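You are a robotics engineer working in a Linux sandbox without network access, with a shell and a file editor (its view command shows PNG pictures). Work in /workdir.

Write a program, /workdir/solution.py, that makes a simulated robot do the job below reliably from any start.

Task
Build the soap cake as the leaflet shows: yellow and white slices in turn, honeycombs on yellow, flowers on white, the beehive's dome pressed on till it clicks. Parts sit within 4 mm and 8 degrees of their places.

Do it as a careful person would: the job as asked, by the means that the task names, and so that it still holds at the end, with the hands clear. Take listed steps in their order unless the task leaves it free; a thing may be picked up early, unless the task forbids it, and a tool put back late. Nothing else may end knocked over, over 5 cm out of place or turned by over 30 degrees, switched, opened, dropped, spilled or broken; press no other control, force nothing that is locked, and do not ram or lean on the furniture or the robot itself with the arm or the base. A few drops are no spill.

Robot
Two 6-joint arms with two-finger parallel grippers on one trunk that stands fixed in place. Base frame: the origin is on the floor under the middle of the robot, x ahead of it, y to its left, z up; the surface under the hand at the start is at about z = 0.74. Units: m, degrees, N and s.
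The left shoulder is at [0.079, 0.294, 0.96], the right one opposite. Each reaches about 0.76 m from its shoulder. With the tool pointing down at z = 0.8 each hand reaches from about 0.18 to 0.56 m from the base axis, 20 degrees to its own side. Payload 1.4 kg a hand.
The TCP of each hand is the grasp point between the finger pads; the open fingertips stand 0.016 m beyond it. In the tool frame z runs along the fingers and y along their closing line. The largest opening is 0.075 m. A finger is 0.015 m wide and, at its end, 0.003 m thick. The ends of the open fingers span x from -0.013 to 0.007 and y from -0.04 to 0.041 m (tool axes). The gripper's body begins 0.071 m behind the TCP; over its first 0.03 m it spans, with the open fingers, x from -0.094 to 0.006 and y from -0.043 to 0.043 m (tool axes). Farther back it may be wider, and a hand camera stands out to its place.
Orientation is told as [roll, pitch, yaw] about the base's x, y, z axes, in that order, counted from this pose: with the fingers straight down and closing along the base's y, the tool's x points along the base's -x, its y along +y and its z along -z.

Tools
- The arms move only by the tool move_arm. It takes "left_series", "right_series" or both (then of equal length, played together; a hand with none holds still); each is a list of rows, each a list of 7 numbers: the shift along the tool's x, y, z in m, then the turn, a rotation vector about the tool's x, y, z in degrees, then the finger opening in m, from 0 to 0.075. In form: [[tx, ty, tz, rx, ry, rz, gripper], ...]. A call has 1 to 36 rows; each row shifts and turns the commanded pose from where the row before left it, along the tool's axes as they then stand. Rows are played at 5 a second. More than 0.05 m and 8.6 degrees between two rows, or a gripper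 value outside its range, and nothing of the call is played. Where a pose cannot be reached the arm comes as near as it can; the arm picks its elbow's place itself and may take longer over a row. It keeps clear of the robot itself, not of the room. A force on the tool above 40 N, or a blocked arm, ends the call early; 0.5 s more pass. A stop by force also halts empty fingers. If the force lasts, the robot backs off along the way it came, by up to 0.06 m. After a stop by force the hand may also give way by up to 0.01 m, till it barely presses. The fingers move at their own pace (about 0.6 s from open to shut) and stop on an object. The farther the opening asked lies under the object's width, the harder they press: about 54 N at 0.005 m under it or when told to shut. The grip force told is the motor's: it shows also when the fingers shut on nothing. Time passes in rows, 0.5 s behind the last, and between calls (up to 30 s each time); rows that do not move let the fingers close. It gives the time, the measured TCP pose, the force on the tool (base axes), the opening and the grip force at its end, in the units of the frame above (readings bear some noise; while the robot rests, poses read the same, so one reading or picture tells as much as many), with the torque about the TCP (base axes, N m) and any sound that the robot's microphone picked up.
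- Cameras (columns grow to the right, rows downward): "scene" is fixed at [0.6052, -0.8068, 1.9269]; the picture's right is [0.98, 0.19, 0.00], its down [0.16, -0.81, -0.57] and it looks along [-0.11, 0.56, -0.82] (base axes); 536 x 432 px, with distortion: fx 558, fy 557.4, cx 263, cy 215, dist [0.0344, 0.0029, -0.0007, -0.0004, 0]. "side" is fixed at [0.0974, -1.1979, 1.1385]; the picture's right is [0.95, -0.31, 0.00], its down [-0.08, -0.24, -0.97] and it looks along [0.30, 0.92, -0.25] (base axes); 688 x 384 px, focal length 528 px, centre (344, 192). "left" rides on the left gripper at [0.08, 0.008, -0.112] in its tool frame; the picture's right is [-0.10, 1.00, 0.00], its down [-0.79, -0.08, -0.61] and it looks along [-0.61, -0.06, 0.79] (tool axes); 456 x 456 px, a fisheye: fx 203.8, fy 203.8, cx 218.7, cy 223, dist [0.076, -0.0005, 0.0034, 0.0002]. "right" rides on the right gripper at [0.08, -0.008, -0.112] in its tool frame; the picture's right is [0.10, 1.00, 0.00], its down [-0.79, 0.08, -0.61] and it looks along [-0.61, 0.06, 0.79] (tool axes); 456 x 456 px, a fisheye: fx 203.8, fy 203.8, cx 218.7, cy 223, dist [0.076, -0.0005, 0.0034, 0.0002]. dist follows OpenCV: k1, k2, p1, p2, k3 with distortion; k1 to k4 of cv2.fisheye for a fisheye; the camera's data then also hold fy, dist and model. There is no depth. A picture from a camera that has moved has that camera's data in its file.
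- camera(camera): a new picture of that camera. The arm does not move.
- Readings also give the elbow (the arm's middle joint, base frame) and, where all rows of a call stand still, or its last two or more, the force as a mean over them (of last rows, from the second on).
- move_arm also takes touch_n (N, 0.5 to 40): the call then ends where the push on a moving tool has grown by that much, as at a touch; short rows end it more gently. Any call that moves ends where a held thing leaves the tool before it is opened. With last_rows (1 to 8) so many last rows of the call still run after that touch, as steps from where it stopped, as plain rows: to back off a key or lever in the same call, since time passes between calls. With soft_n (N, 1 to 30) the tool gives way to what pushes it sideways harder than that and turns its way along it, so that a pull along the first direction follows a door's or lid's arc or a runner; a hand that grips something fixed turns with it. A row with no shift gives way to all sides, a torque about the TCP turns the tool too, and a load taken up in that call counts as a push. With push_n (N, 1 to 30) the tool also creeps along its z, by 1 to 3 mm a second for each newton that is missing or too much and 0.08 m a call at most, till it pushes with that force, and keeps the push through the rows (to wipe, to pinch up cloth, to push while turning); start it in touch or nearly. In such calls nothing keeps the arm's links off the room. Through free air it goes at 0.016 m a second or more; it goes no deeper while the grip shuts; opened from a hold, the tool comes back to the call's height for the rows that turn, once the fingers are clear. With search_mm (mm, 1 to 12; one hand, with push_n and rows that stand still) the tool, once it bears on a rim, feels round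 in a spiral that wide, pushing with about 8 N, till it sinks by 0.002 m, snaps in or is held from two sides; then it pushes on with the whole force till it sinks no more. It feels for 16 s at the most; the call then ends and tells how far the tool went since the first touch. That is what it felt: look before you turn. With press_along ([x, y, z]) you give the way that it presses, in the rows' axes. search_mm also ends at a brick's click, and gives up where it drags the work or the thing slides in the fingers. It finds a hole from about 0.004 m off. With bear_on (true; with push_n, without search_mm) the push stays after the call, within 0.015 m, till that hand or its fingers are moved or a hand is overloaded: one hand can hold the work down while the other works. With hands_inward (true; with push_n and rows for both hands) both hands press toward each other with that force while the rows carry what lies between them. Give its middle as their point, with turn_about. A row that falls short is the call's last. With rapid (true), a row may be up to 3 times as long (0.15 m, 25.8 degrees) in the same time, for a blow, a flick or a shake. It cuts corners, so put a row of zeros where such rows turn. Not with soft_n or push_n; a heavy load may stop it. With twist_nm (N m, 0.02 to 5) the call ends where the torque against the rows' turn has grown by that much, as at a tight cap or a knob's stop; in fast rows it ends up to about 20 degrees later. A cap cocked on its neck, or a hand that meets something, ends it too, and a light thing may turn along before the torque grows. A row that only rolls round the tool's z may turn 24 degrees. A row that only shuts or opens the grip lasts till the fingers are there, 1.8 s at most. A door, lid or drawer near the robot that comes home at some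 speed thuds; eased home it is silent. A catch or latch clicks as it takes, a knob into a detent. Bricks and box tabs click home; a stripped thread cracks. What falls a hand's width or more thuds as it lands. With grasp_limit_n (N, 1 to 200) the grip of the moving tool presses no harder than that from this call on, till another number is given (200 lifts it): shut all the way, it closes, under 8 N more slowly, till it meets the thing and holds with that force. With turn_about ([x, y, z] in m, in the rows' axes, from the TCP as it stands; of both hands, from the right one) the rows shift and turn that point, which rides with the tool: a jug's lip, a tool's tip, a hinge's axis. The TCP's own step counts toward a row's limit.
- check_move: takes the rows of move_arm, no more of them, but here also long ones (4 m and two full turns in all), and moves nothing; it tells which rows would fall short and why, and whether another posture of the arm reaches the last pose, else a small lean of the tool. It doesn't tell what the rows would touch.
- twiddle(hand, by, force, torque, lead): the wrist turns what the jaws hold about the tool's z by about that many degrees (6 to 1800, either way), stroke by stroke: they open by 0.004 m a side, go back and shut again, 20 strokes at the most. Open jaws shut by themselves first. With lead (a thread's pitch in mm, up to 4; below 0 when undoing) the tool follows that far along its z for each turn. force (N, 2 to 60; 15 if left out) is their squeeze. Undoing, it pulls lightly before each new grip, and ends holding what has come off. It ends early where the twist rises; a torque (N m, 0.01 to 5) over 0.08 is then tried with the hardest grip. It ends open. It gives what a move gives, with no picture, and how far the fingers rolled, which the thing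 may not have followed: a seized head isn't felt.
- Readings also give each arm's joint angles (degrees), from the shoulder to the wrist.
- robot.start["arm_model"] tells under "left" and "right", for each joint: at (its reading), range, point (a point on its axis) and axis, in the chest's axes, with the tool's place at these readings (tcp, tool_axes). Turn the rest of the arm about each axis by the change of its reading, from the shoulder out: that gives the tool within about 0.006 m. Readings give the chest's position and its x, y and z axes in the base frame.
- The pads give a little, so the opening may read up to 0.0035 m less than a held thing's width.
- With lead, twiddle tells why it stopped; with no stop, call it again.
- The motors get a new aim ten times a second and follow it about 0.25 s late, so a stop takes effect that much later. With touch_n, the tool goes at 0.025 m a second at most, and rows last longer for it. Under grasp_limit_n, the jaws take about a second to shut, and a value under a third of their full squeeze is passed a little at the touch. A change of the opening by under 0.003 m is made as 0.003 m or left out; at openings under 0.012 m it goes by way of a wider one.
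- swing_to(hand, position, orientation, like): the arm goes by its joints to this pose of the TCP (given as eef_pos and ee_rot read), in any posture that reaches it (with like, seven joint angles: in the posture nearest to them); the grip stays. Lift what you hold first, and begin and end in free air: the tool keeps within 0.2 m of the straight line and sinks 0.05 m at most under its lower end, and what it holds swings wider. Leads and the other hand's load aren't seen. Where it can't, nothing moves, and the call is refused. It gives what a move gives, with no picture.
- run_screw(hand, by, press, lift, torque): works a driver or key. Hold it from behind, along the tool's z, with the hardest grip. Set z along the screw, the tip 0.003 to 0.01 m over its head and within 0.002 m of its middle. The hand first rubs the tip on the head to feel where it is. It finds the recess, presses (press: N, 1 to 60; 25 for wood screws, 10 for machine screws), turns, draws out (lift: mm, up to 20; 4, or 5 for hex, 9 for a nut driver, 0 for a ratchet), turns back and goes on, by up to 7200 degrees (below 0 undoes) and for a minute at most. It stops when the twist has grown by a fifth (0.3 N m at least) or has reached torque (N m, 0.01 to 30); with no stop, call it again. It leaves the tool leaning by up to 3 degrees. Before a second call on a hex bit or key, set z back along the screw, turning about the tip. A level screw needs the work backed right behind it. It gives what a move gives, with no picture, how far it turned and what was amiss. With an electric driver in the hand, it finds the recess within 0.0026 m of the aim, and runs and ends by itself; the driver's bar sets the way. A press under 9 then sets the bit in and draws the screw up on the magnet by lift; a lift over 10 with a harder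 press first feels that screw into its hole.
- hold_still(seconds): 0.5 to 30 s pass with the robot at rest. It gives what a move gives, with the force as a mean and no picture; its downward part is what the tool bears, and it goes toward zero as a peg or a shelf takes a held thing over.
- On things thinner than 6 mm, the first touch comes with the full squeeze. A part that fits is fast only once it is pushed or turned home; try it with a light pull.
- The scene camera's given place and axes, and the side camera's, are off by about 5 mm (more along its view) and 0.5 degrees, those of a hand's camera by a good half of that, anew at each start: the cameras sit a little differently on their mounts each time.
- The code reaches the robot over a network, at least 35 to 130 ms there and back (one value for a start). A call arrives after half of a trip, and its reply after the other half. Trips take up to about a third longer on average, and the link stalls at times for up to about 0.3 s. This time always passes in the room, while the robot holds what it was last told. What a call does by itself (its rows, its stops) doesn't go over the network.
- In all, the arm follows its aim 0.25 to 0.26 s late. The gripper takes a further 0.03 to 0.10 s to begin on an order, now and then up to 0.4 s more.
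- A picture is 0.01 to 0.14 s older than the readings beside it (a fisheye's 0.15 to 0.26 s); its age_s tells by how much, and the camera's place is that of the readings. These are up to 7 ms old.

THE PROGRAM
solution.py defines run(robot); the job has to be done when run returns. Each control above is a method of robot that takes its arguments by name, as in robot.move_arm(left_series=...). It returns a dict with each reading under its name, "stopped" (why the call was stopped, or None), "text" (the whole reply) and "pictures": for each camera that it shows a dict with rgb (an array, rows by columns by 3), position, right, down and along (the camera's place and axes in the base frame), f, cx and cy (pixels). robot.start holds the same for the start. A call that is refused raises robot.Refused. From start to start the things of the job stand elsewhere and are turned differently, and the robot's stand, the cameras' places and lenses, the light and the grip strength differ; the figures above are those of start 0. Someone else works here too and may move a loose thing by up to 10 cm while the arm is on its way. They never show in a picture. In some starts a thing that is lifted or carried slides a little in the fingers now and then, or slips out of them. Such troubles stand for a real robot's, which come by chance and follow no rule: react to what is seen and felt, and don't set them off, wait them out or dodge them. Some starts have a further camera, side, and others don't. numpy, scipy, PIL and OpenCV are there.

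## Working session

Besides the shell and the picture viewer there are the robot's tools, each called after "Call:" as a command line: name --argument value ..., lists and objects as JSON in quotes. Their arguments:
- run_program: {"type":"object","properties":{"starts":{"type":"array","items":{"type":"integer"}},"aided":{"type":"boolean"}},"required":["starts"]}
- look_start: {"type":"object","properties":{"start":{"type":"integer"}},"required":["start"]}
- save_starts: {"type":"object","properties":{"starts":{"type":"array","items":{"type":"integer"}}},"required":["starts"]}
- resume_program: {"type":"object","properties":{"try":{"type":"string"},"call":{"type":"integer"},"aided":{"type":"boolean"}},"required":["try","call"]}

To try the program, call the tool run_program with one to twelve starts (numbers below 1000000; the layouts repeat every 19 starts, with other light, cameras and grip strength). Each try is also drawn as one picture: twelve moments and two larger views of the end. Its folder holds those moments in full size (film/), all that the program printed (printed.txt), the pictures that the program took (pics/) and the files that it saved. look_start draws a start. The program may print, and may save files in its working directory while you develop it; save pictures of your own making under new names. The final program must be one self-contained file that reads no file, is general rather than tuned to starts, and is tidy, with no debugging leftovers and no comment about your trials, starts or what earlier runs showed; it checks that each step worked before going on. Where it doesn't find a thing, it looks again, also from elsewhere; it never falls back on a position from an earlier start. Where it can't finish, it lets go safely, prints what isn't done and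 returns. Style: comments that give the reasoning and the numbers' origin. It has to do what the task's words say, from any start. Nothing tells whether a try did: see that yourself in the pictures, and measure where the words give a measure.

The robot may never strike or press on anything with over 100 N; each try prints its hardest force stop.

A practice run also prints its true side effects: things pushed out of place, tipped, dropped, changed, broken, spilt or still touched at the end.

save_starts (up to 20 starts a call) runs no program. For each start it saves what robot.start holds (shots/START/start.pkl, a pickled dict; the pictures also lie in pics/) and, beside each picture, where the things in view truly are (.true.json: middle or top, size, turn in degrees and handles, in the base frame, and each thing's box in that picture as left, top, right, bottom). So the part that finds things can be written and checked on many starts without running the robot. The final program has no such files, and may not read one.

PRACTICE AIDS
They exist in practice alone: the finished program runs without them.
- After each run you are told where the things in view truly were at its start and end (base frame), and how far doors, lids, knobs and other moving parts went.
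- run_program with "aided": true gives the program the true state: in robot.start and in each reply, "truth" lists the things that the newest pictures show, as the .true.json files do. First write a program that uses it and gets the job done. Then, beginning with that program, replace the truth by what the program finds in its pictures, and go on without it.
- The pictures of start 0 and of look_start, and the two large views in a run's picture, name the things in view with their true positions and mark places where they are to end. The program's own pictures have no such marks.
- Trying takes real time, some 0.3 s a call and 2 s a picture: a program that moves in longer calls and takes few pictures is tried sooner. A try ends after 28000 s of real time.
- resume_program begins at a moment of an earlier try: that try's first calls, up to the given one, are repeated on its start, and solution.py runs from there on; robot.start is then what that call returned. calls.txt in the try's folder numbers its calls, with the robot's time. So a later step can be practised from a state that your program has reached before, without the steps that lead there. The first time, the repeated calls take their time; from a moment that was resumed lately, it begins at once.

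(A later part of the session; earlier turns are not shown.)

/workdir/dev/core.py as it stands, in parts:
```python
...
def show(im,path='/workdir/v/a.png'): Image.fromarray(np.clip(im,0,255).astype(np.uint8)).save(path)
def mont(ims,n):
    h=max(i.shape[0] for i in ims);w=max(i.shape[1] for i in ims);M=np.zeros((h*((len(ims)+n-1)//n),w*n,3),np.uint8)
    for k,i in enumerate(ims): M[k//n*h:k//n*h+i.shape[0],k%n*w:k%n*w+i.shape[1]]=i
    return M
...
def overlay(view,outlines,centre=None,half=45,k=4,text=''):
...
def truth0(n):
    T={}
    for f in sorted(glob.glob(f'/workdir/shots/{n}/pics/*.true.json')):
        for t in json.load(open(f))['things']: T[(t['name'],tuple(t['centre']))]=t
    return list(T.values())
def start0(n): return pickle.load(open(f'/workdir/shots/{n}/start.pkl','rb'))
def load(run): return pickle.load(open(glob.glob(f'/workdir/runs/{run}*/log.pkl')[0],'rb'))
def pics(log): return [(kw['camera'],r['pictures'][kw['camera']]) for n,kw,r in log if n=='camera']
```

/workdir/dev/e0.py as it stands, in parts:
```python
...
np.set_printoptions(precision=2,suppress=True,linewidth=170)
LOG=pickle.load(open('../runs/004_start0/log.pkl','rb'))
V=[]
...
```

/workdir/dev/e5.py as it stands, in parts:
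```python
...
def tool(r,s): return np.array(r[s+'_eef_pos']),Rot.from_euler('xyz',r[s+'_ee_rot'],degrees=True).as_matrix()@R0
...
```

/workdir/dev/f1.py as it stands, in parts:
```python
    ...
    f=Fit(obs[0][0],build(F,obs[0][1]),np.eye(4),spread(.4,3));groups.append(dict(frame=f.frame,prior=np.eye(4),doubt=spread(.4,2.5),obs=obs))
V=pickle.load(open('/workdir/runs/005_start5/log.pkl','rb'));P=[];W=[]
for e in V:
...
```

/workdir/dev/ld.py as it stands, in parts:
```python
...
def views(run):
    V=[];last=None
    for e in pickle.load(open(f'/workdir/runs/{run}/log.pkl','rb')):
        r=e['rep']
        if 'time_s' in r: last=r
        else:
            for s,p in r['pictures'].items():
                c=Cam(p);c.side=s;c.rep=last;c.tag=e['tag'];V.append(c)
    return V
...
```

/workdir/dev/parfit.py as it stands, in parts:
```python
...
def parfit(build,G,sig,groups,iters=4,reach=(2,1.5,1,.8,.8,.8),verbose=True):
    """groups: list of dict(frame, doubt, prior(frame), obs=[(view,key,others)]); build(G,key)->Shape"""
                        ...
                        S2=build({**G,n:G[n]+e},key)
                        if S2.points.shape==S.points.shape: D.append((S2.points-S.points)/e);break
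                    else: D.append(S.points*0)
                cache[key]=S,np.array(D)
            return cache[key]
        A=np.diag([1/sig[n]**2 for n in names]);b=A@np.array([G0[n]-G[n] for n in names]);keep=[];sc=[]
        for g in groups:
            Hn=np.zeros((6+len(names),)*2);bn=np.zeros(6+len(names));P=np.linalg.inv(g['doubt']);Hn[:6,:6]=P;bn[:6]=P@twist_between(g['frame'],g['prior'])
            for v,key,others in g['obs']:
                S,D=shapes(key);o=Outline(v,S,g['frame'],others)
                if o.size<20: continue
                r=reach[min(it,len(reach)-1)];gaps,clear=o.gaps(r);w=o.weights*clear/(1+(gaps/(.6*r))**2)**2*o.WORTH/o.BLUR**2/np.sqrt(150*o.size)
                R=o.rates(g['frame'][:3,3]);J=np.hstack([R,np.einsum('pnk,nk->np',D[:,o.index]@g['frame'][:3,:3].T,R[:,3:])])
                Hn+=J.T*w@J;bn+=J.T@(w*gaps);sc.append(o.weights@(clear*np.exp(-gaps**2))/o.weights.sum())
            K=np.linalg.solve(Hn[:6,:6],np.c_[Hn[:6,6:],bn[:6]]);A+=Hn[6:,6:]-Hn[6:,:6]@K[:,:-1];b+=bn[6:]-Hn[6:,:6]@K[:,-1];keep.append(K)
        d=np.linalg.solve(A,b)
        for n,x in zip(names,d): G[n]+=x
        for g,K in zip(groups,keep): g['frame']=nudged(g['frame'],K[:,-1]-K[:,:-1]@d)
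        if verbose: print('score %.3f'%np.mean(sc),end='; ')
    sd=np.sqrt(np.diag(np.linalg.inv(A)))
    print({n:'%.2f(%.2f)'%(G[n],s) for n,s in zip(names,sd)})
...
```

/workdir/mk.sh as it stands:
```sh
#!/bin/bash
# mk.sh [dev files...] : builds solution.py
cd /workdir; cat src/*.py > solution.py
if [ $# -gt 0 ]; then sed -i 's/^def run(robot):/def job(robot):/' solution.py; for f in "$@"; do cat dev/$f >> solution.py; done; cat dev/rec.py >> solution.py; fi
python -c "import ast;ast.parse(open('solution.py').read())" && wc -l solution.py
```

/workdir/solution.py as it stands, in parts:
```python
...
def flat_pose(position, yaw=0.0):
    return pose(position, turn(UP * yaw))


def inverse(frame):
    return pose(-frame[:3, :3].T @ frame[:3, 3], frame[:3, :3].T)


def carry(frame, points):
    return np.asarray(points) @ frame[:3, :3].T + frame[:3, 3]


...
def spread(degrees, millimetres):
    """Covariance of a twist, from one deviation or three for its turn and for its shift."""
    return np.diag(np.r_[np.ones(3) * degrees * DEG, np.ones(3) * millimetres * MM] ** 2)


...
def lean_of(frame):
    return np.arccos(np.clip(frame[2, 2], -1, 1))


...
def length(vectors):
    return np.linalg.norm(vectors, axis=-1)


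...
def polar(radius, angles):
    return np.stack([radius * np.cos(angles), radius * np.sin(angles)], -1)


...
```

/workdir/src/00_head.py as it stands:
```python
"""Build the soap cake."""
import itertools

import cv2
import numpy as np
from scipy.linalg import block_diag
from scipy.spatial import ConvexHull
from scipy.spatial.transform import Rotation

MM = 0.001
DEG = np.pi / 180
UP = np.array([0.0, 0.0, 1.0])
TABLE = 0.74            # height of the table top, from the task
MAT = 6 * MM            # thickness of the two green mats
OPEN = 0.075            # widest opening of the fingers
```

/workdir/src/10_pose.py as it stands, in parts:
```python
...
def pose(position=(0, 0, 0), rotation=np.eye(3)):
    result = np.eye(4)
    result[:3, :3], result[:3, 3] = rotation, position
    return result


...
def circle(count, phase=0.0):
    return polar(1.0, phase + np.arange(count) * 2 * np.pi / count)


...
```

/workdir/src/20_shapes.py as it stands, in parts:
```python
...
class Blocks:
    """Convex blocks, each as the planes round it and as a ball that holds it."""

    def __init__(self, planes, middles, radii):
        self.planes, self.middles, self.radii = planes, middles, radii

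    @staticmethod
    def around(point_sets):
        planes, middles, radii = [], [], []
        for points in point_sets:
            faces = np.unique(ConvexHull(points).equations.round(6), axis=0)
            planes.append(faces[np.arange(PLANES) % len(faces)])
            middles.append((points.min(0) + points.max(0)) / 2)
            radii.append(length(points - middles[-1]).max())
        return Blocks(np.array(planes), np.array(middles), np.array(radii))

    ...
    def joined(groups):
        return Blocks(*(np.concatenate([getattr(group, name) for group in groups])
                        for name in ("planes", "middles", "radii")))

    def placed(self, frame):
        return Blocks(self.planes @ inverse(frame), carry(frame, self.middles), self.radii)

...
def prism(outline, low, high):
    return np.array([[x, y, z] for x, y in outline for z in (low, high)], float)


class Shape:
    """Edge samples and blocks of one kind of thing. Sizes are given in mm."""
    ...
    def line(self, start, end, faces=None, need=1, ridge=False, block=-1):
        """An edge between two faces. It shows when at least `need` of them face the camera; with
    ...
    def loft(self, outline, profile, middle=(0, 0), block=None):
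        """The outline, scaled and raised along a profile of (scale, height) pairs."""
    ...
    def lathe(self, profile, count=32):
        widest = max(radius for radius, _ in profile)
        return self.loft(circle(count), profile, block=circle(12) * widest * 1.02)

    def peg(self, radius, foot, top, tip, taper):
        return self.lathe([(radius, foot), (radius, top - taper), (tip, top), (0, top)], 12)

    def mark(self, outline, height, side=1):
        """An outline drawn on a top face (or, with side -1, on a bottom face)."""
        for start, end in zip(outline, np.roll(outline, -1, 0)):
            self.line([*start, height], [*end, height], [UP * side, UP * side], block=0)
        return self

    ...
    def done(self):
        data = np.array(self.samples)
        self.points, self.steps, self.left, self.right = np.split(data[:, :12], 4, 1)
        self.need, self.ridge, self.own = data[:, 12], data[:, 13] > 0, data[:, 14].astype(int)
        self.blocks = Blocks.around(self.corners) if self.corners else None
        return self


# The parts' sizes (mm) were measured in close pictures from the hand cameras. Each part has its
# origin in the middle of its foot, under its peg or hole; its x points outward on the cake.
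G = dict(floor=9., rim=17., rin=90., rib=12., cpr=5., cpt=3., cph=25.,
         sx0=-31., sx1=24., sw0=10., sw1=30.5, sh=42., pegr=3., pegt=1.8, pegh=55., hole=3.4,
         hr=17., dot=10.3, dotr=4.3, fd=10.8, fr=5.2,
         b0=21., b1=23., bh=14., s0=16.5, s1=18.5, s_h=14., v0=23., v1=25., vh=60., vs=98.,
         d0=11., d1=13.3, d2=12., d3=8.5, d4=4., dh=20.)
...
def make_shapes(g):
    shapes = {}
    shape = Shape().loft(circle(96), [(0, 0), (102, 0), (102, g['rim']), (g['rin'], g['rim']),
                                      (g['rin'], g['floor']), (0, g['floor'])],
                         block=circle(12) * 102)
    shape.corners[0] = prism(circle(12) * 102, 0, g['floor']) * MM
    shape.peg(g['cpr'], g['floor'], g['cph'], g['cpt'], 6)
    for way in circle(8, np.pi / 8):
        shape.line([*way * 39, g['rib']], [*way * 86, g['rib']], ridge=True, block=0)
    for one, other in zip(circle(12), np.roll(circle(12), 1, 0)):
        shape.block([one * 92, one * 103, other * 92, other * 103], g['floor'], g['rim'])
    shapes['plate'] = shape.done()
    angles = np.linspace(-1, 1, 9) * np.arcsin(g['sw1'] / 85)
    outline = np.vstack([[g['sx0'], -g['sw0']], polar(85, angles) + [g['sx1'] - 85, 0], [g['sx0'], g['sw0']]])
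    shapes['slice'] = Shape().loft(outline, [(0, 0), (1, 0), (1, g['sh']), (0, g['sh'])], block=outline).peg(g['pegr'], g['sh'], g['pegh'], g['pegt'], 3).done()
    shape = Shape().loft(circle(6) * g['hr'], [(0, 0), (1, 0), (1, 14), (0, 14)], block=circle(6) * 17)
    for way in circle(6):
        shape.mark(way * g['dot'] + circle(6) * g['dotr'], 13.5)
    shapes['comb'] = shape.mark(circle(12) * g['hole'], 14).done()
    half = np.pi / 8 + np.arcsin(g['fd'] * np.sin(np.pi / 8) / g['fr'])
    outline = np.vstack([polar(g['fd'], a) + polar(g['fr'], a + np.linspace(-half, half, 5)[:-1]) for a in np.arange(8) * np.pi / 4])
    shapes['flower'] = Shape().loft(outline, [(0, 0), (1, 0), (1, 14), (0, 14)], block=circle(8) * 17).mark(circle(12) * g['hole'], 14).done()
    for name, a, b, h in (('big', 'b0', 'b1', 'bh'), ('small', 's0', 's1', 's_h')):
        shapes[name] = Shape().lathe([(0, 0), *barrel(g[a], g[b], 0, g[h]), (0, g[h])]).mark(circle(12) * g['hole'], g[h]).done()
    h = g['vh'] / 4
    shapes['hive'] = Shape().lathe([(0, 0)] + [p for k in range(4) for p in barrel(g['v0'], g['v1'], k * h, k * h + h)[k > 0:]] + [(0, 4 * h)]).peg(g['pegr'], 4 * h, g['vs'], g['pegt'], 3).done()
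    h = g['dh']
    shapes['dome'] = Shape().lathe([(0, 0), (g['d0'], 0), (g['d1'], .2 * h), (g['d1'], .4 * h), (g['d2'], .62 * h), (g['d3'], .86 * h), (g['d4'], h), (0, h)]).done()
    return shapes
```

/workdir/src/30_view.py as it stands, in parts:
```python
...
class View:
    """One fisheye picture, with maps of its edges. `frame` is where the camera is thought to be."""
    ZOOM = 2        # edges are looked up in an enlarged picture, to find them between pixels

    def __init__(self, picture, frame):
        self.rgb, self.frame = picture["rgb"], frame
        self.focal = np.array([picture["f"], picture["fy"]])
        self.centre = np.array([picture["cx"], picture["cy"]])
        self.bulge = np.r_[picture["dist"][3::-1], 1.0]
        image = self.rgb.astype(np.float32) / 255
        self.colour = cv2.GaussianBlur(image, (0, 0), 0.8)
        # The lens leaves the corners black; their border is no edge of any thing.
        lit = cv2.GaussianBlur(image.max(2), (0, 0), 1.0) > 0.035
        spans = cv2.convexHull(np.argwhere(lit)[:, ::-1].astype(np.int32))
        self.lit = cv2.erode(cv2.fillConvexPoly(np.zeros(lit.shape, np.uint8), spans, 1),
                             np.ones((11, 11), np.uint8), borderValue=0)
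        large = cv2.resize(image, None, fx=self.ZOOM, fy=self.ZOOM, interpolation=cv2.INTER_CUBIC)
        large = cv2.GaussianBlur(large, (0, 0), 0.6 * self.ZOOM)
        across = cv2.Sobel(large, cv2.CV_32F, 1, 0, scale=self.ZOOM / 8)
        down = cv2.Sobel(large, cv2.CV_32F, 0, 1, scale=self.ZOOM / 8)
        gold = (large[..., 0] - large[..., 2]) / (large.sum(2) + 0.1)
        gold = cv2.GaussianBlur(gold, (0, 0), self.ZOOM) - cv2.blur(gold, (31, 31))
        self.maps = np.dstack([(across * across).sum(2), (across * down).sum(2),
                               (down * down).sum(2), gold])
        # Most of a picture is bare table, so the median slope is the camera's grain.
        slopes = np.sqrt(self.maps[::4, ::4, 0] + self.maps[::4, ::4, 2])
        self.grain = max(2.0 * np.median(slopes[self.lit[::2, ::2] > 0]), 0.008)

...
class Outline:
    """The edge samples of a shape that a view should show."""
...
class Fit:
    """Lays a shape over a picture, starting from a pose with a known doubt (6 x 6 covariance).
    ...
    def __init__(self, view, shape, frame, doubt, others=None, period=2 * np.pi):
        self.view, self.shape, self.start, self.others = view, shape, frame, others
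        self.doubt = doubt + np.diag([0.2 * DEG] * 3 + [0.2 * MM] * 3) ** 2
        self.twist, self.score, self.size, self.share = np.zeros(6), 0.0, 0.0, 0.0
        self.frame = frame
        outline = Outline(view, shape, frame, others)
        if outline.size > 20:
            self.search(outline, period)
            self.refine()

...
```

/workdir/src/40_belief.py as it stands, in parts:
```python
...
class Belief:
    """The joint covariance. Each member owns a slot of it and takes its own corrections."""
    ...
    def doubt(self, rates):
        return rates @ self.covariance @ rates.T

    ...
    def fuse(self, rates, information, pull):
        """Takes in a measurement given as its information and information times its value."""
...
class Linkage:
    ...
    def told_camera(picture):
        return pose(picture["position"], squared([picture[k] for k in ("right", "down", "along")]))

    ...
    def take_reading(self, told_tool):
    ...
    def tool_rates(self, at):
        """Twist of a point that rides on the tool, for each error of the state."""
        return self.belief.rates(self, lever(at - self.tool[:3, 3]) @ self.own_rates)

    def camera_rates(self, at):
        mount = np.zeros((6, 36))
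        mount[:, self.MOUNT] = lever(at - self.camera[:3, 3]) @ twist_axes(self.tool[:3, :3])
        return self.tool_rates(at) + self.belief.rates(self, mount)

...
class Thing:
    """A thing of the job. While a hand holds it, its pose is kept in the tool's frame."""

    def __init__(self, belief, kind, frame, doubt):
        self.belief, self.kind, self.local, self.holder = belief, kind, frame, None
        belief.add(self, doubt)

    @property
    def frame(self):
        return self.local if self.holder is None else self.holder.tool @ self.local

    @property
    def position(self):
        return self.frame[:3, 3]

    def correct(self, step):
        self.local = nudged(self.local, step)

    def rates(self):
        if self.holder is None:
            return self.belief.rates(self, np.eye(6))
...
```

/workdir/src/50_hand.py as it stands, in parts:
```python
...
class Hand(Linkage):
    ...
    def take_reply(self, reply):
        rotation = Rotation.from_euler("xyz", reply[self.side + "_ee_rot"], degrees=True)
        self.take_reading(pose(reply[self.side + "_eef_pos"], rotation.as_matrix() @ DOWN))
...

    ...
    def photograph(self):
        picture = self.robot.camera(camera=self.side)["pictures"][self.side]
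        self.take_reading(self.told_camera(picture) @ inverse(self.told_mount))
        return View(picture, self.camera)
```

View /workdir/v/a.png

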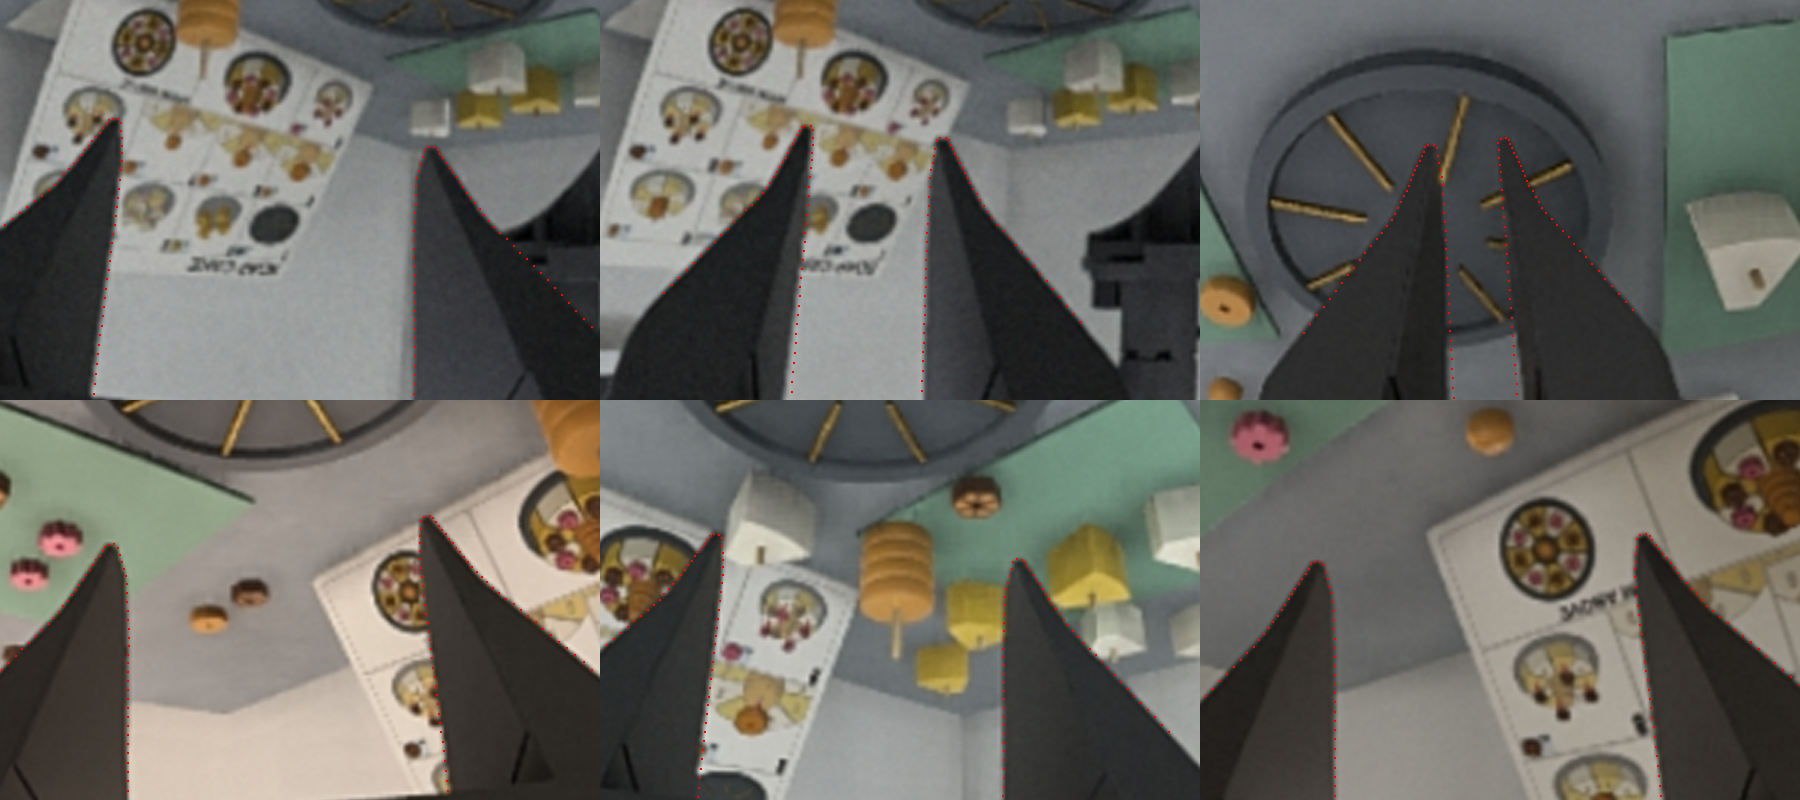

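```bash
cd /workdir
python - <<'E'
s=open('src/20_shapes.py').read()
s=s.replace('''    """Convex blocks, each as the planes round it and as a ball that holds it."""

    def __init__(self, planes, middles, radii):
        self.planes, self.middles, self.radii = planes, middles, radii
''','''    """Convex blocks: the planes round each, a ball that holds each, and all their corners."""

    def __init__(self, planes, middles, radii, corners):
        self.planes, self.middles, self.radii, self.corners = planes, middles, radii, corners
''')
s=s.replace("return Blocks(np.array(planes), np.array(middles), np.array(radii))","return Blocks(np.array(planes), np.array(middles), np.array(radii), np.vstack(point_sets))")
s=s.replace('("planes", "middles", "radii")','("planes", "middles", "radii", "corners")')
s=s.replace("return Blocks(self.planes @ inverse(frame), carry(frame, self.middles), self.radii)","return Blocks(self.planes @ inverse(frame), carry(frame, self.middles), self.radii,\n                      carry(frame, self.corners))")
i=s.index("# The parts' sizes")
open('src/20_shapes.py','w').write(s[:i])
open('src/22_parts.py','w').write(s[i:].rstrip()+"\n\n\nSHAPES = make_shapes(G)\n\n\n")
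E
cat > src/24_gripper.py <<'E'
# The gripper, in tool axes and mm: the task's figures, refined with pictures of the own fingers
# and of the other hand. Each cross-section of a finger is (z, x of its back edge, thickness).
FINGER = [(15.0, -4.4, 2.6), (5.0, -14.4, 4.2), (-12.0, -25.9, 7.0), (-40.0, -45.3, 18.7),
          (-52.0, -70.0, 24.0), (-60.0, -97.0, 26.0), (-71.0, -97.0, 26.0)]
FINGER_FRONT = 6.2


@functools.lru_cache(maxsize=None)
def finger_outline(opening):
    """The edges of both fingers that the own camera sees against what lies behind."""
    shape, near = Shape(), FINGER[:4]
    for side in (1, -1):
        corners = ([(back, 0, z) for z, back, _ in near[::-1]] + [(FINGER_FRONT, 0, near[0][0])]
                   + [(FINGER_FRONT, thick, z) for z, _, thick in near])
        corners = [(x, side * (opening / 2 + y), z) for x, y, z in corners]
        for start, end in zip(corners, corners[1:]):
            shape.line(start, end)
    return shape.done()


class Solid:
    """Blocks between pairs of like cross-sections, with points all along their edges."""

    def __init__(self, pairs):
        pairs = [np.array(pair, float) * MM for pair in pairs]
        self.blocks = Blocks.around([np.vstack(pair) for pair in pairs])
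        ends = [(np.vstack([one, other, one]),
                 np.vstack([np.roll(one, 1, 0), np.roll(other, 1, 0), other]))
                for one, other in pairs]
        self.skin = np.vstack([np.linspace(start, end, int(length(end - start) / (7 * MM)) + 2)
                               for starts, stops in ends for start, end in zip(starts, stops)])


def oblong(x_range, y_range, z):
    return [(x_range[i], y_range[j], z) for i, j in ((0, 0), (1, 0), (1, 1), (0, 1))]


@functools.lru_cache(maxsize=None)
def gripper(opening, with_camera=True):
    pairs = []
    for side in (1, -1):
        sections = [oblong((back, FINGER_FRONT), side * (opening / 2 + np.array([0, thick])), z)
                    for z, back, thick in FINGER]
        pairs += zip(sections, sections[1:])
    pairs.append([oblong((-95, 8), (-57, 57), z) for z in (-71, -100)])                 # rails
    pairs.append([oblong((-74, -14), (-30, 30), z) for z in (-100, -200)])              # motor
    if with_camera:
        pairs.append([oblong((66, 104), (-26, 26), z) for z in (-99, -137)])            # camera
        pairs.append([oblong((-14, 70), (-12, 12), z) for z in (-110, -130)])           # its stalk
    return Solid(pairs)


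E
sed -i 's/^import itertools/import functools\nimport itertools/' src/00_head.py
cat > src/60_scene.py <<'E'
# ---------------------------------------------------------------------------------------------
# Following things in pictures
# ---------------------------------------------------------------------------------------------

# For each kind: its shape, and the turn after which it looks the same (0: round).
KINDS = {"plate": ("plate", 45), "yellow": ("slice", 360), "white": ("slice", 360),
         "hive": ("hive", 0), "big": ("big", 0), "small": ("small", 0), "dome": ("dome", 0),
         "comb": ("comb", 60), "flower": ("flower", 45)}


def shape_of(kind):
    return SHAPES[KINDS[kind][0]]


def period_of(kind):
    return KINDS[kind][1] * DEG


class Scene:
    GOOD = 0.5      # right fits score 0.55 to 0.95, fits to the wrong edges mostly under 0.4

    def __init__(self, robot, hand_type=Hand):
        self.belief, self.things = Belief(), []
        self.hands = [hand_type(self.belief, robot, side) for side in ("left", "right")]

    def screens(self, hand, but=None):
        """All that can hide something from this hand's camera."""
        groups = [gripper(round(other.width / MM), other is not hand).blocks.placed(other.tool)
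                  for other in self.hands]
        return Blocks.joined(groups + [shape_of(thing.kind).blocks.placed(thing.frame)
                                       for thing in self.things if thing is not but])

    def accept(self, fit, rates):
        """Blur and shading shift an edge by a part of a pixel, and alike in every picture. That
        bounds what one fit can tell, most of all about distance, which it takes from size."""
        sight = fit.frame[:3, 3] - fit.view.eye
        pixel, span = length(sight) / fit.view.focal[0], np.ptp(fit.outline.pixels, axis=0).max()
        bias = block_diag(np.eye(3) * (0.4 / span) ** 2,
                          np.eye(3) * (0.15 * pixel) ** 2
                          + np.outer(sight, sight) * (0.3 / span) ** 2)
        damping = np.linalg.inv(np.eye(6) + fit.information @ bias)
        self.belief.fuse(rates, damping @ fit.information, damping @ fit.pull)

    def match_fingers(self, view):
        """The fingers show where the camera sits on the hand."""
        hand = view.hand
        rates = hand.tool_rates(hand.tool[:3, 3]) - hand.camera_rates(hand.tool[:3, 3])
        fit = Fit(view, finger_outline(round(hand.width / MM, 1)), hand.tool,
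                  self.belief.doubt(rates))
        if fit.score > 0.65:
            self.accept(fit, rates)

    def fit(self, view, thing, more=0.0):
        """Fits a thing where it is expected, with some more doubt if asked; changes nothing."""
        rates = thing.rates() - view.hand.camera_rates(thing.position)
        fit = Fit(view, shape_of(thing.kind), thing.frame, self.belief.doubt(rates) + more,
                  self.screens(view.hand, thing), period_of(thing.kind))
        fit.rates = rates
        return fit

    def match(self, view, thing):
        fit = self.fit(view, thing)
        if fit.score > self.GOOD and fit.share > 0.3 and fit.oddness < 30:
            self.accept(fit, fit.rates)
            fit.taken = True
        return fit
E
python - <<'E'
s=open('/workdir/src/30_view.py').read()
s=s.replace('''`frame` is where the camera is thought to be."""''','''It is used up before its hand moves on."""''')
s=s.replace('''    def __init__(self, picture, frame):
        self.rgb, self.frame = picture["rgb"], frame''','''    def __init__(self, picture, hand):
        self.rgb, self.hand = picture["rgb"], hand''')
s=s.replace('''    @property
    def eye(self):''','''    @property
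    def frame(self):
        return self.hand.camera

    @property
    def eye(self):''')
s=s.replace("        self.frame = frame\n        outline = Outline(view, shape, frame, others)","        self.frame, self.oddness, self.taken = frame, 0.0, False\n        outline = Outline(view, shape, frame, others)")
open('/workdir/src/30_view.py','w').write(s)
s=open('/workdir/src/50_hand.py').read()
s=s.replace("View(picture, self.camera)","View(picture, self)")
open('/workdir/src/50_hand.py','w').write(s.rstrip()+'\n\n\n')
s=open('/workdir/src/40_belief.py').read()
open('/workdir/src/40_belief.py','w').write(s.rstrip()+'\n\n\n')
E
cat >> dev/core.py <<'E'
class Fixed:
    def __init__(s,c): s.camera=c
class Dummy:
    def __init__(s,start): s.start=start
NAMES={'cake plate':'plate','soap honeycomb':'comb','soap flower':'flower','goat milk soap slice':'white','turmeric soap slice':'yellow'}
def tframe(t):
    k=NAMES[t['name']];y=t['yaw']*DEG;c=np.array(t['centre']);h=t['size'][2]/2
    return flat_pose(c-UP*h+(np.r_[polar(-(G['sx0']+G['sx1'])/2*MM,y),0] if k in('white','yellow') else 0),y)
def replay(log,scene):
    H={h.side:h for h in scene.hands}
    for n,kw,r in log[1:]:
        if n=='camera':
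            h=H[kw['camera']];p=r['pictures'][h.side];h.take_reading(h.told_camera(p)@inverse(h.told_mount));yield View(p,h)
        elif 'left_eef_pos' in r:
            for h in H.values(): h.take_reply(r)
SURVEYS=sorted(d.split('/')[-1] for d in glob.glob('/workdir/runs/0[01][09]_*'))
E
cat > dev/f2.py <<'E'
from core import *
out=[]
for run in SURVEYS:
    log=load(run+'/../'+run);S=Scene(Dummy(log[0][2]));T=truth0(int(run.split('start')[1]));t0=time.time()
    for t in T:
        k=NAMES[t['name']];S.things.append(Thing(S.belief,k,tframe(t),spread([.05,.05,2],[8,8,.1]) if k=='plate' else spread([4,4,5],[8,8,3])))
    sc=[]
    for v in replay(log,S):
        S.match_fingers(v)
        for th in sorted(S.things,key=lambda t:(t.kind!='plate',length(t.position-v.eye))):
            if length(th.position-v.eye)<.5:
                f=S.match(v,th)
                if f.share>.5: sc.append((th.kind,f.score,f.oddness));
                if f.taken: out.append((run,th.kind,dict(rgb=v.rgb),v.frame,f.frame,f.outline.pixels,f.score))
    A=np.array([tframe(t)[:3,3] for t in T]);B=np.array([t.position for t in S.things]);M,_=cv2.estimateAffinePartial2D(B[:,:2]*1000,A[:,:2]*1000)
    E=np.c_[B[:,:2]*1000@M[:,:2].T+M[:,2]-A[:,:2]*1000,(B-A)[:,2]*1000]
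    s=np.array([x[1] for x in sc]);o=np.array([x[2] for x in sc])
    print(run,'%.0fs'%(time.time()-t0),len(s),'score',np.percentile(s,[5,25,50]),'odd',np.percentile(o,[50,90]),'scale %.4f'%length(M[0,:2]),'err',np.sqrt((E**2).mean(0)),'z',[round(E[[t.kind==k for t in S.things],2].mean(),1) for k in('yellow','white','comb','flower')],'lean %.1f'%np.median([lean_of(t.frame)/DEG for t in S.things]))
E
cd dev; python f2.py
```

```text
009_start1 2s 60 score [0.57 0.66 0.73] odd [1.02 3.85] scale 0.9944 err [1.58 1.09 1.93] z [np.float64(-0.8), np.float64(-2.3), np.float64(-1.7), np.float64(-2.0)] lean 0.8
009_start8 2s 63 score [0.71 0.79 0.83] odd [0.81 2.87] scale 0.9908 err [0.86 0.53 2.39] z [np.float64(-2.1), np.float64(-2.0), np.float64(-2.4), np.float64(-3.3)] lean 0.9
010_start0 3s 72 score [0.51 0.73 0.78] odd [0.69 2.26] scale 0.9907 err [0.81 0.68 2.09] z [np.float64(-1.7), np.float64(-1.5), np.float64(-1.5), np.float64(-3.2)] lean 1.1
010_start10 2s 73 score [0.66 0.73 0.79] odd [0.71 2.92] scale 0.9903 err [0.98 1.01 2.35] z [np.float64(-1.7), np.float64(-2.4), np.float64(-2.6), np.float64(-2.4)] lean 1.2
010_start12 2s 72 score [0.65 0.73 0.77] odd [0.6  1.91] scale 0.9910 err [0.71 0.37 2.35] z [np.float64(-2.0), np.float64(-2.0), np.float64(-2.2), np.float64(-3.0)] lean 0.8
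010_start14 2s 66 score [0.62 0.7  0.76] odd [0.92 2.62] scale 0.9915 err [0.64 1.2  2.03] z [np.float64(-1.3), np.float64(-1.7), np.float64(-1.9), np.float64(-3.0)] lean 1.0
010_start16 3s 73 score [0.66 0.72 0.79] odd [0.67 1.7 ] scale 0.9901 err [0.31 0.44 2.27] z [np.float64(-2.3), np.float64(-1.6), np.float64(-2.2), np.float64(-3.0)] lean 0.8
010_start17 2s 64 score [0.61 0.74 0.8 ] odd [0.92 3.1 ] scale 0.9913 err [1.28 0.43 2.25] z [np.float64(-2.2), np.float64(-1.5), np.float64(-2.5), np.float64(-2.7)] lean 1.0
010_start2 3s 76 score [0.61 0.69 0.76] odd [0.76 2.12] scale 0.9907 err [0.63 0.68 2.37] z [np.float64(-2.4), np.float64(-2.2), np.float64(-2.1), np.float64(-2.8)] lean 1.0
010_start3 3s 74 score [0.63 0.7  0.76] odd [0.61 2.92] scale 0.9891 err [0.33 1.05 2.29] z [np.float64(-2.2), np.float64(-1.5), np.float64(-2.5), np.float64(-3.0)] lean 1.1
010_start4 2s 70 score [0.65 0.7  0.74] odd [0.81 3.12] scale 0.9888 err [0.86 0.29 2.21] z [np.float64(-1.5), np.float64(-1.7), np.float64(-2.6), np.float64(-3.1)] lean 1.1
010_start6 2s 74 score [0.61 0.76 0.81] odd [0.95 3.18] scale 0.9909 err [0.92 1.41 2.07] z [np.float64(-2.3), np.float64(-1.6), np.float64(-1.3), np.float64(-2.7)] lean 0.8
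```

```bash
cd /workdir/dev; python - <<'E'
s=open('parfit.py').read()
s=s.replace("for v,key,others in g['obs']:","for v,key,others,*rel in g['obs']:")
s=s.replace("o=Outline(v,S,g['frame'],others)","X=g['frame']@rel[0] if rel else g['frame'];o=Outline(v,S,X,others)")
s=s.replace("D[:,o.index]@g['frame'][:3,:3].T","D[:,o.index]@X[:3,:3].T")
open('parfit.py','w').write(s)
E
cat > f3.py <<'E'
from core import *
# collect calibrated views: (picture, camera frame in truth gauge, start number, side, tool, width)
OUT=[]
def old(run):
    L=[];
    for e in pickle.load(open(f'/workdir/runs/{run}/log.pkl','rb')):
        r=e['rep'];L.append(('camera',dict(camera=list(r['pictures'])[0]),r) if r['pictures'] else ('move',{},r))
    return [('start',{},start0(int(run.split('start')[1])))]+L
for run in SURVEYS[::2]+['004_start0','005_start5']:
    log=load(run+'/../'+run) if run in SURVEYS else old(run)
    n=int(run.split('start')[1]);S=Scene(Dummy(log[0][2]));T=truth0(n)
    for t in T:
        k=NAMES[t['name']];S.things.append(Thing(S.belief,k,tframe(t),spread(.5,[.5,.5,.5]) if t['tilt']==0 else spread(8,4)))
    P=pics(log)
    for i,v in enumerate(replay(log,S)):
        if v.hand.width>.07: S.match_fingers(v)
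        got=[]
        for th in sorted(S.things,key=lambda t:(t.kind!='plate',length(t.position-v.eye))):
            if length(th.position-v.eye)<.45 and S.match(v,th).taken: got.append(th)
        OUT.append(dict(run=run,i=i,pic=P[i][1],cam=v.frame,obs=[(th.kind,T[S.things.index(th)],S.screens(v.hand,th)) for th in got],screens=S.screens(v.hand)))
    print(run,[len(o['obs']) for o in OUT if o['run']==run])
pickle.dump(OUT,open('calib.pkl','wb'))
E
python f3.py
cat > f4.py <<'E'
from parfit import *
OUT=pickle.load(open('calib.pkl','rb'));groups=[]
for o in OUT:
    obs=[x for x in o['obs'] if x[1]['tilt']==0]
    if len(obs)<3 or (o['run'][:3]=='004' and o['i']%2): continue
    v=View(o['pic'],Fixed(o['cam']));c=pose(o['cam'][:3,3])
    groups.append(dict(frame=c,prior=c,doubt=spread(1,5),obs=[(v,KINDS[k][0],sc,inverse(c)@flat_pose([*t['centre'][:2],round(t['foot_top_z'][0],3)],t['yaw']*DEG)) for k,t,sc in obs]))
print(len(groups))
@functools.lru_cache(None)
def mk(items):
    g=dict(items);S=make_shapes(g);s=S['slice'];d=np.array([g['off']*MM,0,0]);s.points=s.points+d;s.blocks=s.blocks.placed(pose(d));return S
G['off']=3.5
parfit(lambda g,k:mk(tuple(g.items()))[k],G,{k:1.5 for k in 'off floor rim rin rout rib cpr cpt cph sx0 sx1 sw0 sw1 sh pegr pegt pegh hole hr ch dot dotr doth fd fr fh'.split()},groups,4,(1.5,1,.8))
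pickle.dump(G,open('G1.pkl','wb'))
E
python - <<'E'
s=open('/workdir/src/22_parts.py').read()
s=s.replace("(102, 0), (102, g['rim'])","(g['rout'], 0), (g['rout'], g['rim'])").replace("floor=9.,","rout=102., ch=14., fh=14., doth=13.5, floor=9.,")
s=s.replace("[(0, 0), (1, 0), (1, 14), (0, 14)], block=circle(6)","[(0, 0), (1, 0), (1, g['ch']), (0, g['ch'])], block=circle(6)").replace("13.5)\n","g['doth'])\n").replace("shape.mark(circle(12) * g['hole'], 14)","shape.mark(circle(12) * g['hole'], g['ch'])")
s=s.replace("[(0, 0), (1, 0), (1, 14), (0, 14)], block=circle(8) * 17).mark(circle(12) * g['hole'], 14)","[(0, 0), (1, 0), (1, g['fh']), (0, g['fh'])], block=circle(8) * 17).mark(circle(12) * g['hole'], g['fh'])")
open('/workdir/src/22_parts.py','w').write(s)
E
time python f4.py
```

```text
009_start1 [4, 9, 8, 5, 7, 4, 3, 6, 3, 1, 3]
010_start0 [4, 5, 6, 5, 6, 6, 4, 5, 6, 5, 4, 3]
010_start12 [6, 5, 6, 5, 4, 6, 6, 6, 4, 5, 3, 4]
010_start16 [5, 6, 6, 3, 4, 5, 3, 5, 6, 6, 6, 5]
010_start2 [5, 7, 6, 6, 5, 5, 3, 4, 8, 8, 6, 4]
010_start4 [6, 6, 3, 7, 4, 4, 4, 5, 8, 7, 6, 5]
004_start0 [5, 4, 5, 4, 6, 7, 7, 8, 5, 6, 6, 3, 6, 6, 8, 4, 5, 4, 8, 5, 4, 9, 5, 4, 7, 5, 5, 8, 7, 8, 4, 4, 4, 9, 9, 6, 5, 7, 6, 4, 4, 5, 5, 7]
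005_start5 [7, 7, 7, 7, 7, 3, 3, 3, 3, 3, 2, 2, 2, 2, 4, 5, 3, 3, 4, 4, 2, 2, 3, 2, 2, 2, 8, 6, 4, 5, 6, 7, 5, 2, 3]
113
score 0.642; score 0.746; score 0.759; score 0.760; {'off': '3.55(0.04)', 'floor': '9.95(0.07)', 'rim': '18.80(0.05)', 'rin': '88.84(0.02)', 'rout': '100.89(0.02)', 'rib': '15.64(0.06)', 'cpr': '5.08(0.09)', 'cpt': '3.17(0.09)', 'cph': '24.15(0.18)', 'sx0': '-30.91(0.05)', 'sx1': '23.73(0.05)', 'sw0': '10.09(0.03)', 'sw1': '30.38(0.02)', 'sh': '40.33(0.04)', 'pegr': '3.09(0.03)', 'pegt': '1.66(0.07)', 'pegh': '54.34(0.10)', 'hole': '3.33(0.04)', 'hr': '17.10(0.02)', 'ch': '13.46(0.05)', 'dot': '10.37(0.03)', 'dotr': '4.02(0.03)', 'doth': '12.39(0.05)', 'fd': '11.45(0.05)', 'fr': '4.57(0.03)', 'fh': '12.89(0.06)'}
real	0m36.876s
user	0m37.274s
sys	0m2.581s
```

```bash
cd /workdir/dev; cat > f5.py <<'E'
from core import *
OUT=pickle.load(open('calib.pkl','rb'));G.update(pickle.load(open('G1.pkl','rb')));S=make_shapes(G)
C=[]
for o in OUT:
    for k,t,sc in o['obs']: C.append((length(np.array(t['centre'])-o['cam'][:3,3]),k,t,sc,o))
C.sort(key=lambda c:c[0]);ims=[]
for kind,h,I in (('plate',110,(0,3,9)),('flower',30,(0,1,4)),('comb',30,(0,1)),('white',55,(0,1)),('yellow',55,(0,1))):
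    for d,k,t,sc,o in [[c for c in C if c[1]==kind][i] for i in I]:
        v=View(o['pic'],Fixed(o['cam']));f=Fit(v,S[KINDS[k][0]],tframe(t),spread(1,2),sc);v.rgb=(255*(v.rgb/255)**.7).astype(np.uint8)
        ims.append(overlay(v,[f.outline.pixels[::1+(k=='plate')]],f.outline.pixels.mean(0),h,225/h,'%.2f'%f.score))
show(mont(ims,4))
E
python f5.py
```

```text
(no output)
```

View /workdir/v/a.png

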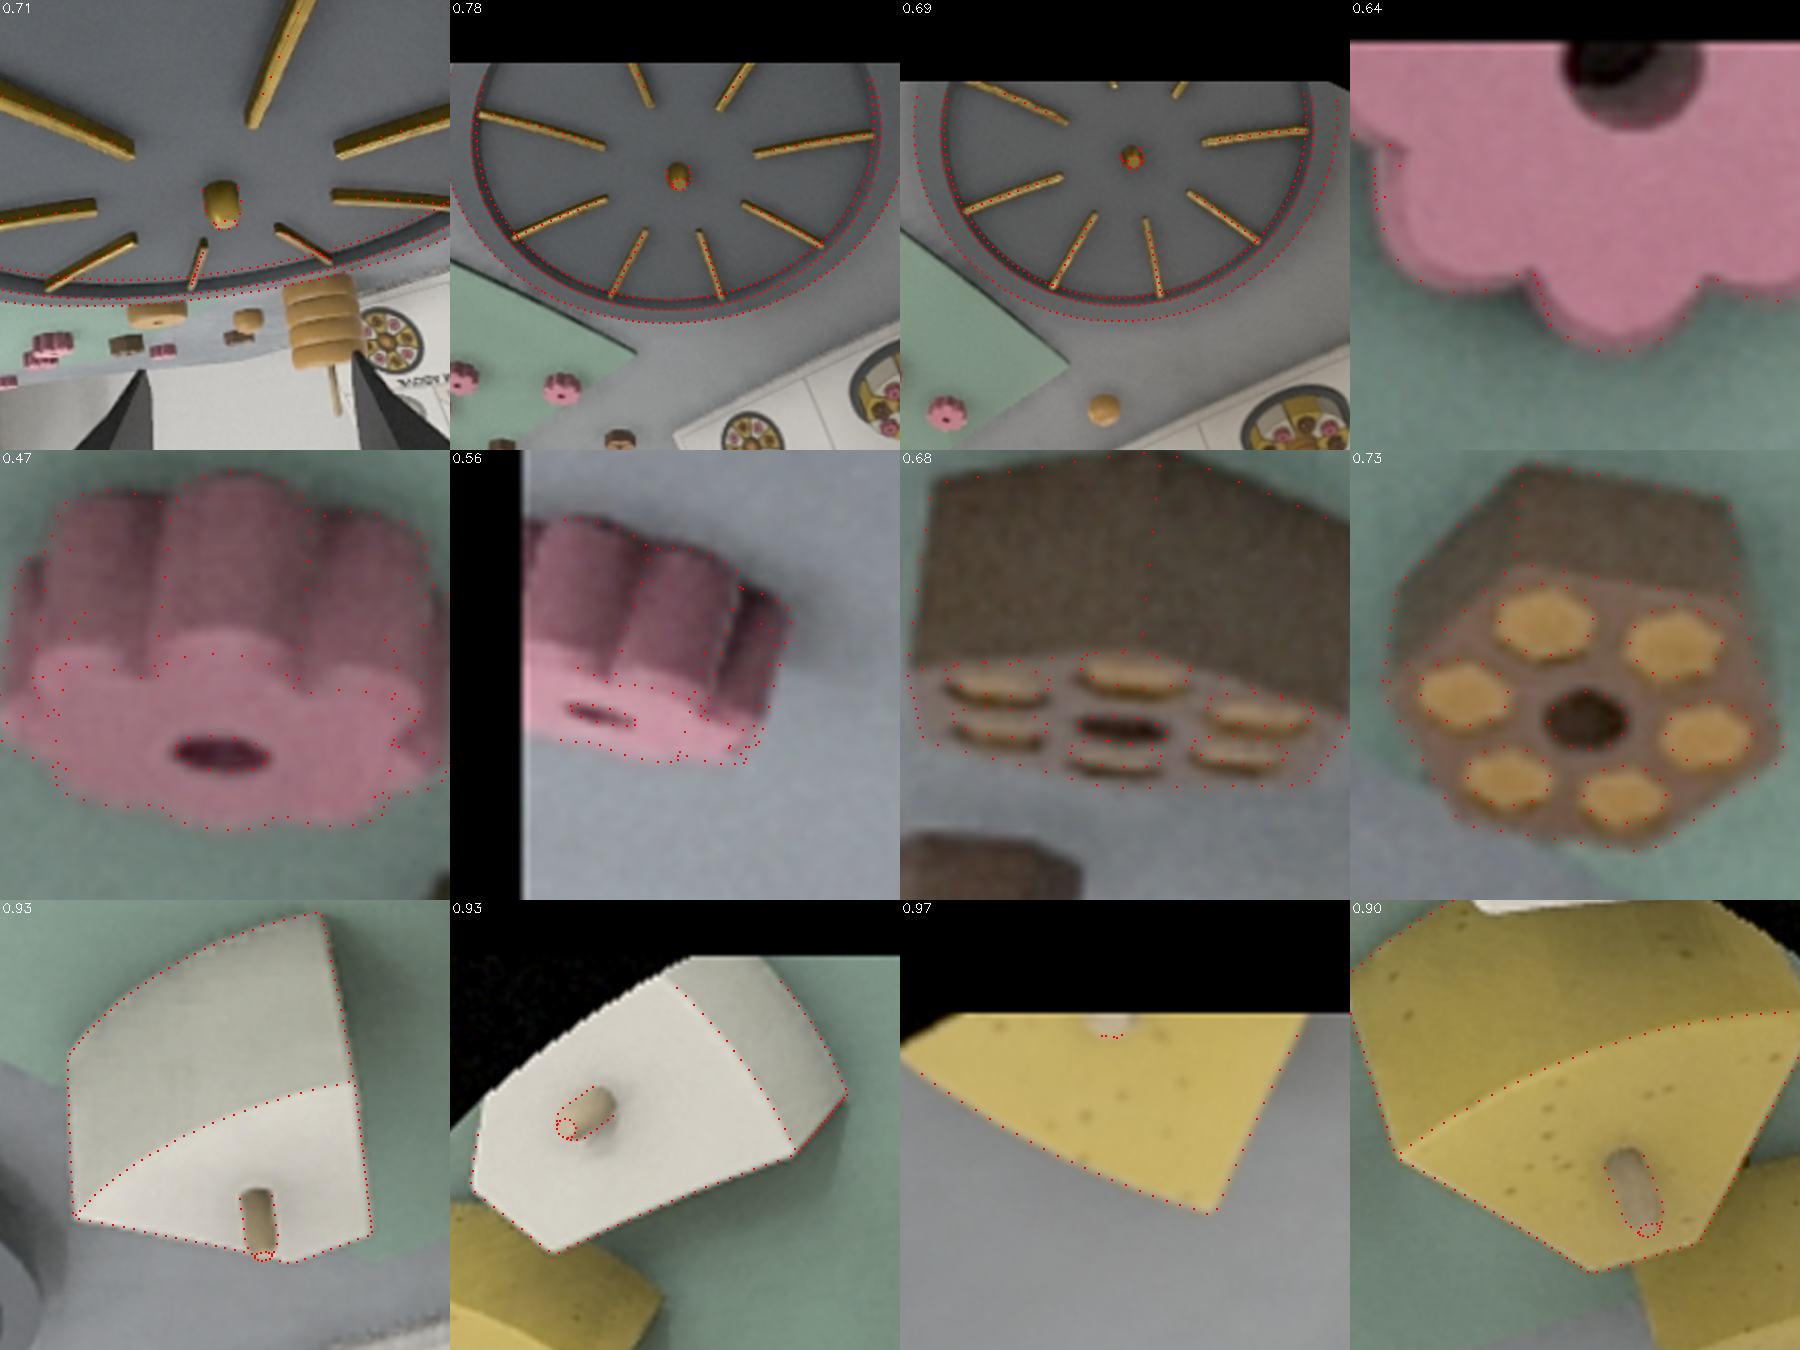

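```bash
cd /workdir/dev; cat > ../src/22_parts.py <<'E'
G = dict(off=3.5, floor=10., rim=18.8, rin=88.8, rin0=88.8, rout=100.9, rout0=101.5, rib=15.6, cpr=5.08, cpt=3.17, cph=24.3,
         sx0=-30.9, sx1=23.75, sw0=10.1, sw1=30.4, sh=40.4, pegr=3.05, pegt=1.7, pegh=54.4, hole=3.35,
         hr=17.1, ch=13.6, dot=10.4, dotr=4.1, doth=12.3,
         f0=16., f1=15.6, f2=14.6, f3=13., fb=.97, ft=.93, fz=10., fh=13.8,
         b0=21., b1=23., bh=14., s0=16.5, s1=18.5, s_h=14., v0=23., v1=25., vh=60., vs=96.,
         d0=11., d1=13.3, d2=12., d3=8.5, d4=4., dh=20.)


def barrel(waist, belly, low, high):
    return [(waist + (belly - waist) * np.sin(part * np.pi), low + (high - low) * part)
            for part in (0, 0.2, 0.5, 0.8, 1)]


def make_shapes(g):
    shapes = {}
    shape = Shape().loft(circle(96), [(0, 0), (g['rout0'], 0), (g['rout'], g['rim']), (g['rin'], g['rim']),
                                      (g['rin0'], g['floor']), (0, g['floor'])],
                         block=circle(12) * 102)
    shape.corners[0] = prism(circle(12) * 102, 0, g['floor']) * MM
    shape.peg(g['cpr'], g['floor'], g['cph'], g['cpt'], 6)
    for way in circle(8, np.pi / 8):
        shape.line([*way * 39, g['rib']], [*way * 86, g['rib']], ridge=True, block=0)
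    for one, other in zip(circle(12), np.roll(circle(12), 1, 0)):
        shape.block([one * 92, one * 103, other * 92, other * 103], g['floor'], g['rim'])
    shapes['plate'] = shape.done()
    angles = np.linspace(-1, 1, 9) * np.arcsin(g['sw1'] / 85)
    outline = np.vstack([[g['sx0'], -g['sw0']], polar(85, angles) + [g['sx1'] - 85, 0], [g['sx0'], g['sw0']]])
    shapes['slice'] = Shape().loft(outline, [(0, 0), (1, 0), (1, g['sh']), (0, g['sh'])], block=outline).peg(g['pegr'], g['sh'], g['pegh'], g['pegt'], 3).done()
    shape = Shape().loft(circle(6) * g['hr'], [(0, 0), (1, 0), (1, g['ch']), (0, g['ch'])], block=circle(6) * 17)
    for way in circle(6):
        cell = way * g['dot'] + circle(6) * g['dotr']
        for start, end, outward in zip(cell, np.roll(cell, -1, 0), circle(6, np.pi / 6)):
            for side, height in ((1, g['ch']), (-1, g['doth'])):
                shape.line([*start, height], [*end, height], [UP, [*outward * side, 0]], 2, block=0)
    shapes['comb'] = shape.mark(circle(12) * g['hole'], g['ch']).done()
    outline = circle(48) * np.tile([g[k] for k in 'f0 f1 f2 f3 f2 f1'.split()], 8)[:, None]
    shapes['flower'] = Shape().loft(outline, [(0, 0), (g['fb'], 0), (1, 4), (1, g['fz']), (g['ft'], g['fh']), (0, g['fh'])], block=circle(8) * 17).mark(circle(12) * g['hole'], g['fh']).done()
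    for name, a, b, h in (('big', 'b0', 'b1', 'bh'), ('small', 's0', 's1', 's_h')):
        shapes[name] = Shape().lathe([(0, 0), *barrel(g[a], g[b], 0, g[h]), (0, g[h])]).mark(circle(12) * g['hole'], g[h]).done()
    h = g['vh'] / 4
    shapes['hive'] = Shape().lathe([(0, 0)] + [p for k in range(4) for p in barrel(g['v0'], g['v1'], k * h, k * h + h)[k > 0:]] + [(0, 4 * h)]).peg(g['pegr'], 4 * h, g['vs'], g['pegt'], 3).done()
    h = g['dh']
    shapes['dome'] = Shape().lathe([(0, 0), (g['d0'], 0), (g['d1'], .2 * h), (g['d1'], .4 * h), (g['d2'], .62 * h), (g['d3'], .86 * h), (g['d4'], h), (0, h)]).done()
    return shapes


SHAPES = make_shapes(G)


E
sed -i "s/'off floor.*fh'.split()},groups,4/'off floor rim rin rin0 rout rout0 rib cpr cpt cph sx0 sx1 sw0 sw1 sh pegr pegt pegh hole hr ch dot dotr doth f0 f1 f2 f3 fb ft fz fh'.split()},groups,5/; s/{k:1.5 for/{k:(.05 if k in('fb','ft') else 1.5) for/" f4.py; python f4.py; sed -i "s/(('plate',110.*)):/(('flower',30,(1,3,4,5,8)),('comb',30,(0,1,3))):/" f5.py; python f5.py
```

```text
113
score 0.680; score 0.748; score 0.756; score 0.757; score 0.756; {'off': '3.56(0.04)', 'floor': '11.06(0.11)', 'rim': '18.99(0.05)', 'rin': '88.80(0.02)', 'rin0': '87.70(0.08)', 'rout': '100.91(0.02)', 'rout0': '100.31(0.04)', 'rib': '15.78(0.06)', 'cpr': '5.09(0.10)', 'cpt': '3.18(0.09)', 'cph': '24.21(0.16)', 'sx0': '-30.91(0.05)', 'sx1': '23.71(0.05)', 'sw0': '10.09(0.03)', 'sw1': '30.38(0.02)', 'sh': '40.34(0.04)', 'pegr': '3.09(0.03)', 'pegt': '1.65(0.07)', 'pegh': '54.28(0.10)', 'hole': '3.32(0.04)', 'hr': '17.08(0.02)', 'ch': '13.41(0.05)', 'dot': '10.28(0.04)', 'dotr': '4.36(0.04)', 'doth': '12.01(0.07)', 'f0': '16.34(0.07)', 'f1': '15.84(0.07)', 'f2': '14.87(0.07)', 'f3': '12.18(0.11)', 'fb': '0.96(0.01)', 'ft': '0.93(0.00)', 'fz':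 '9.98(0.36)', 'fh': '13.13(0.07)'}
```

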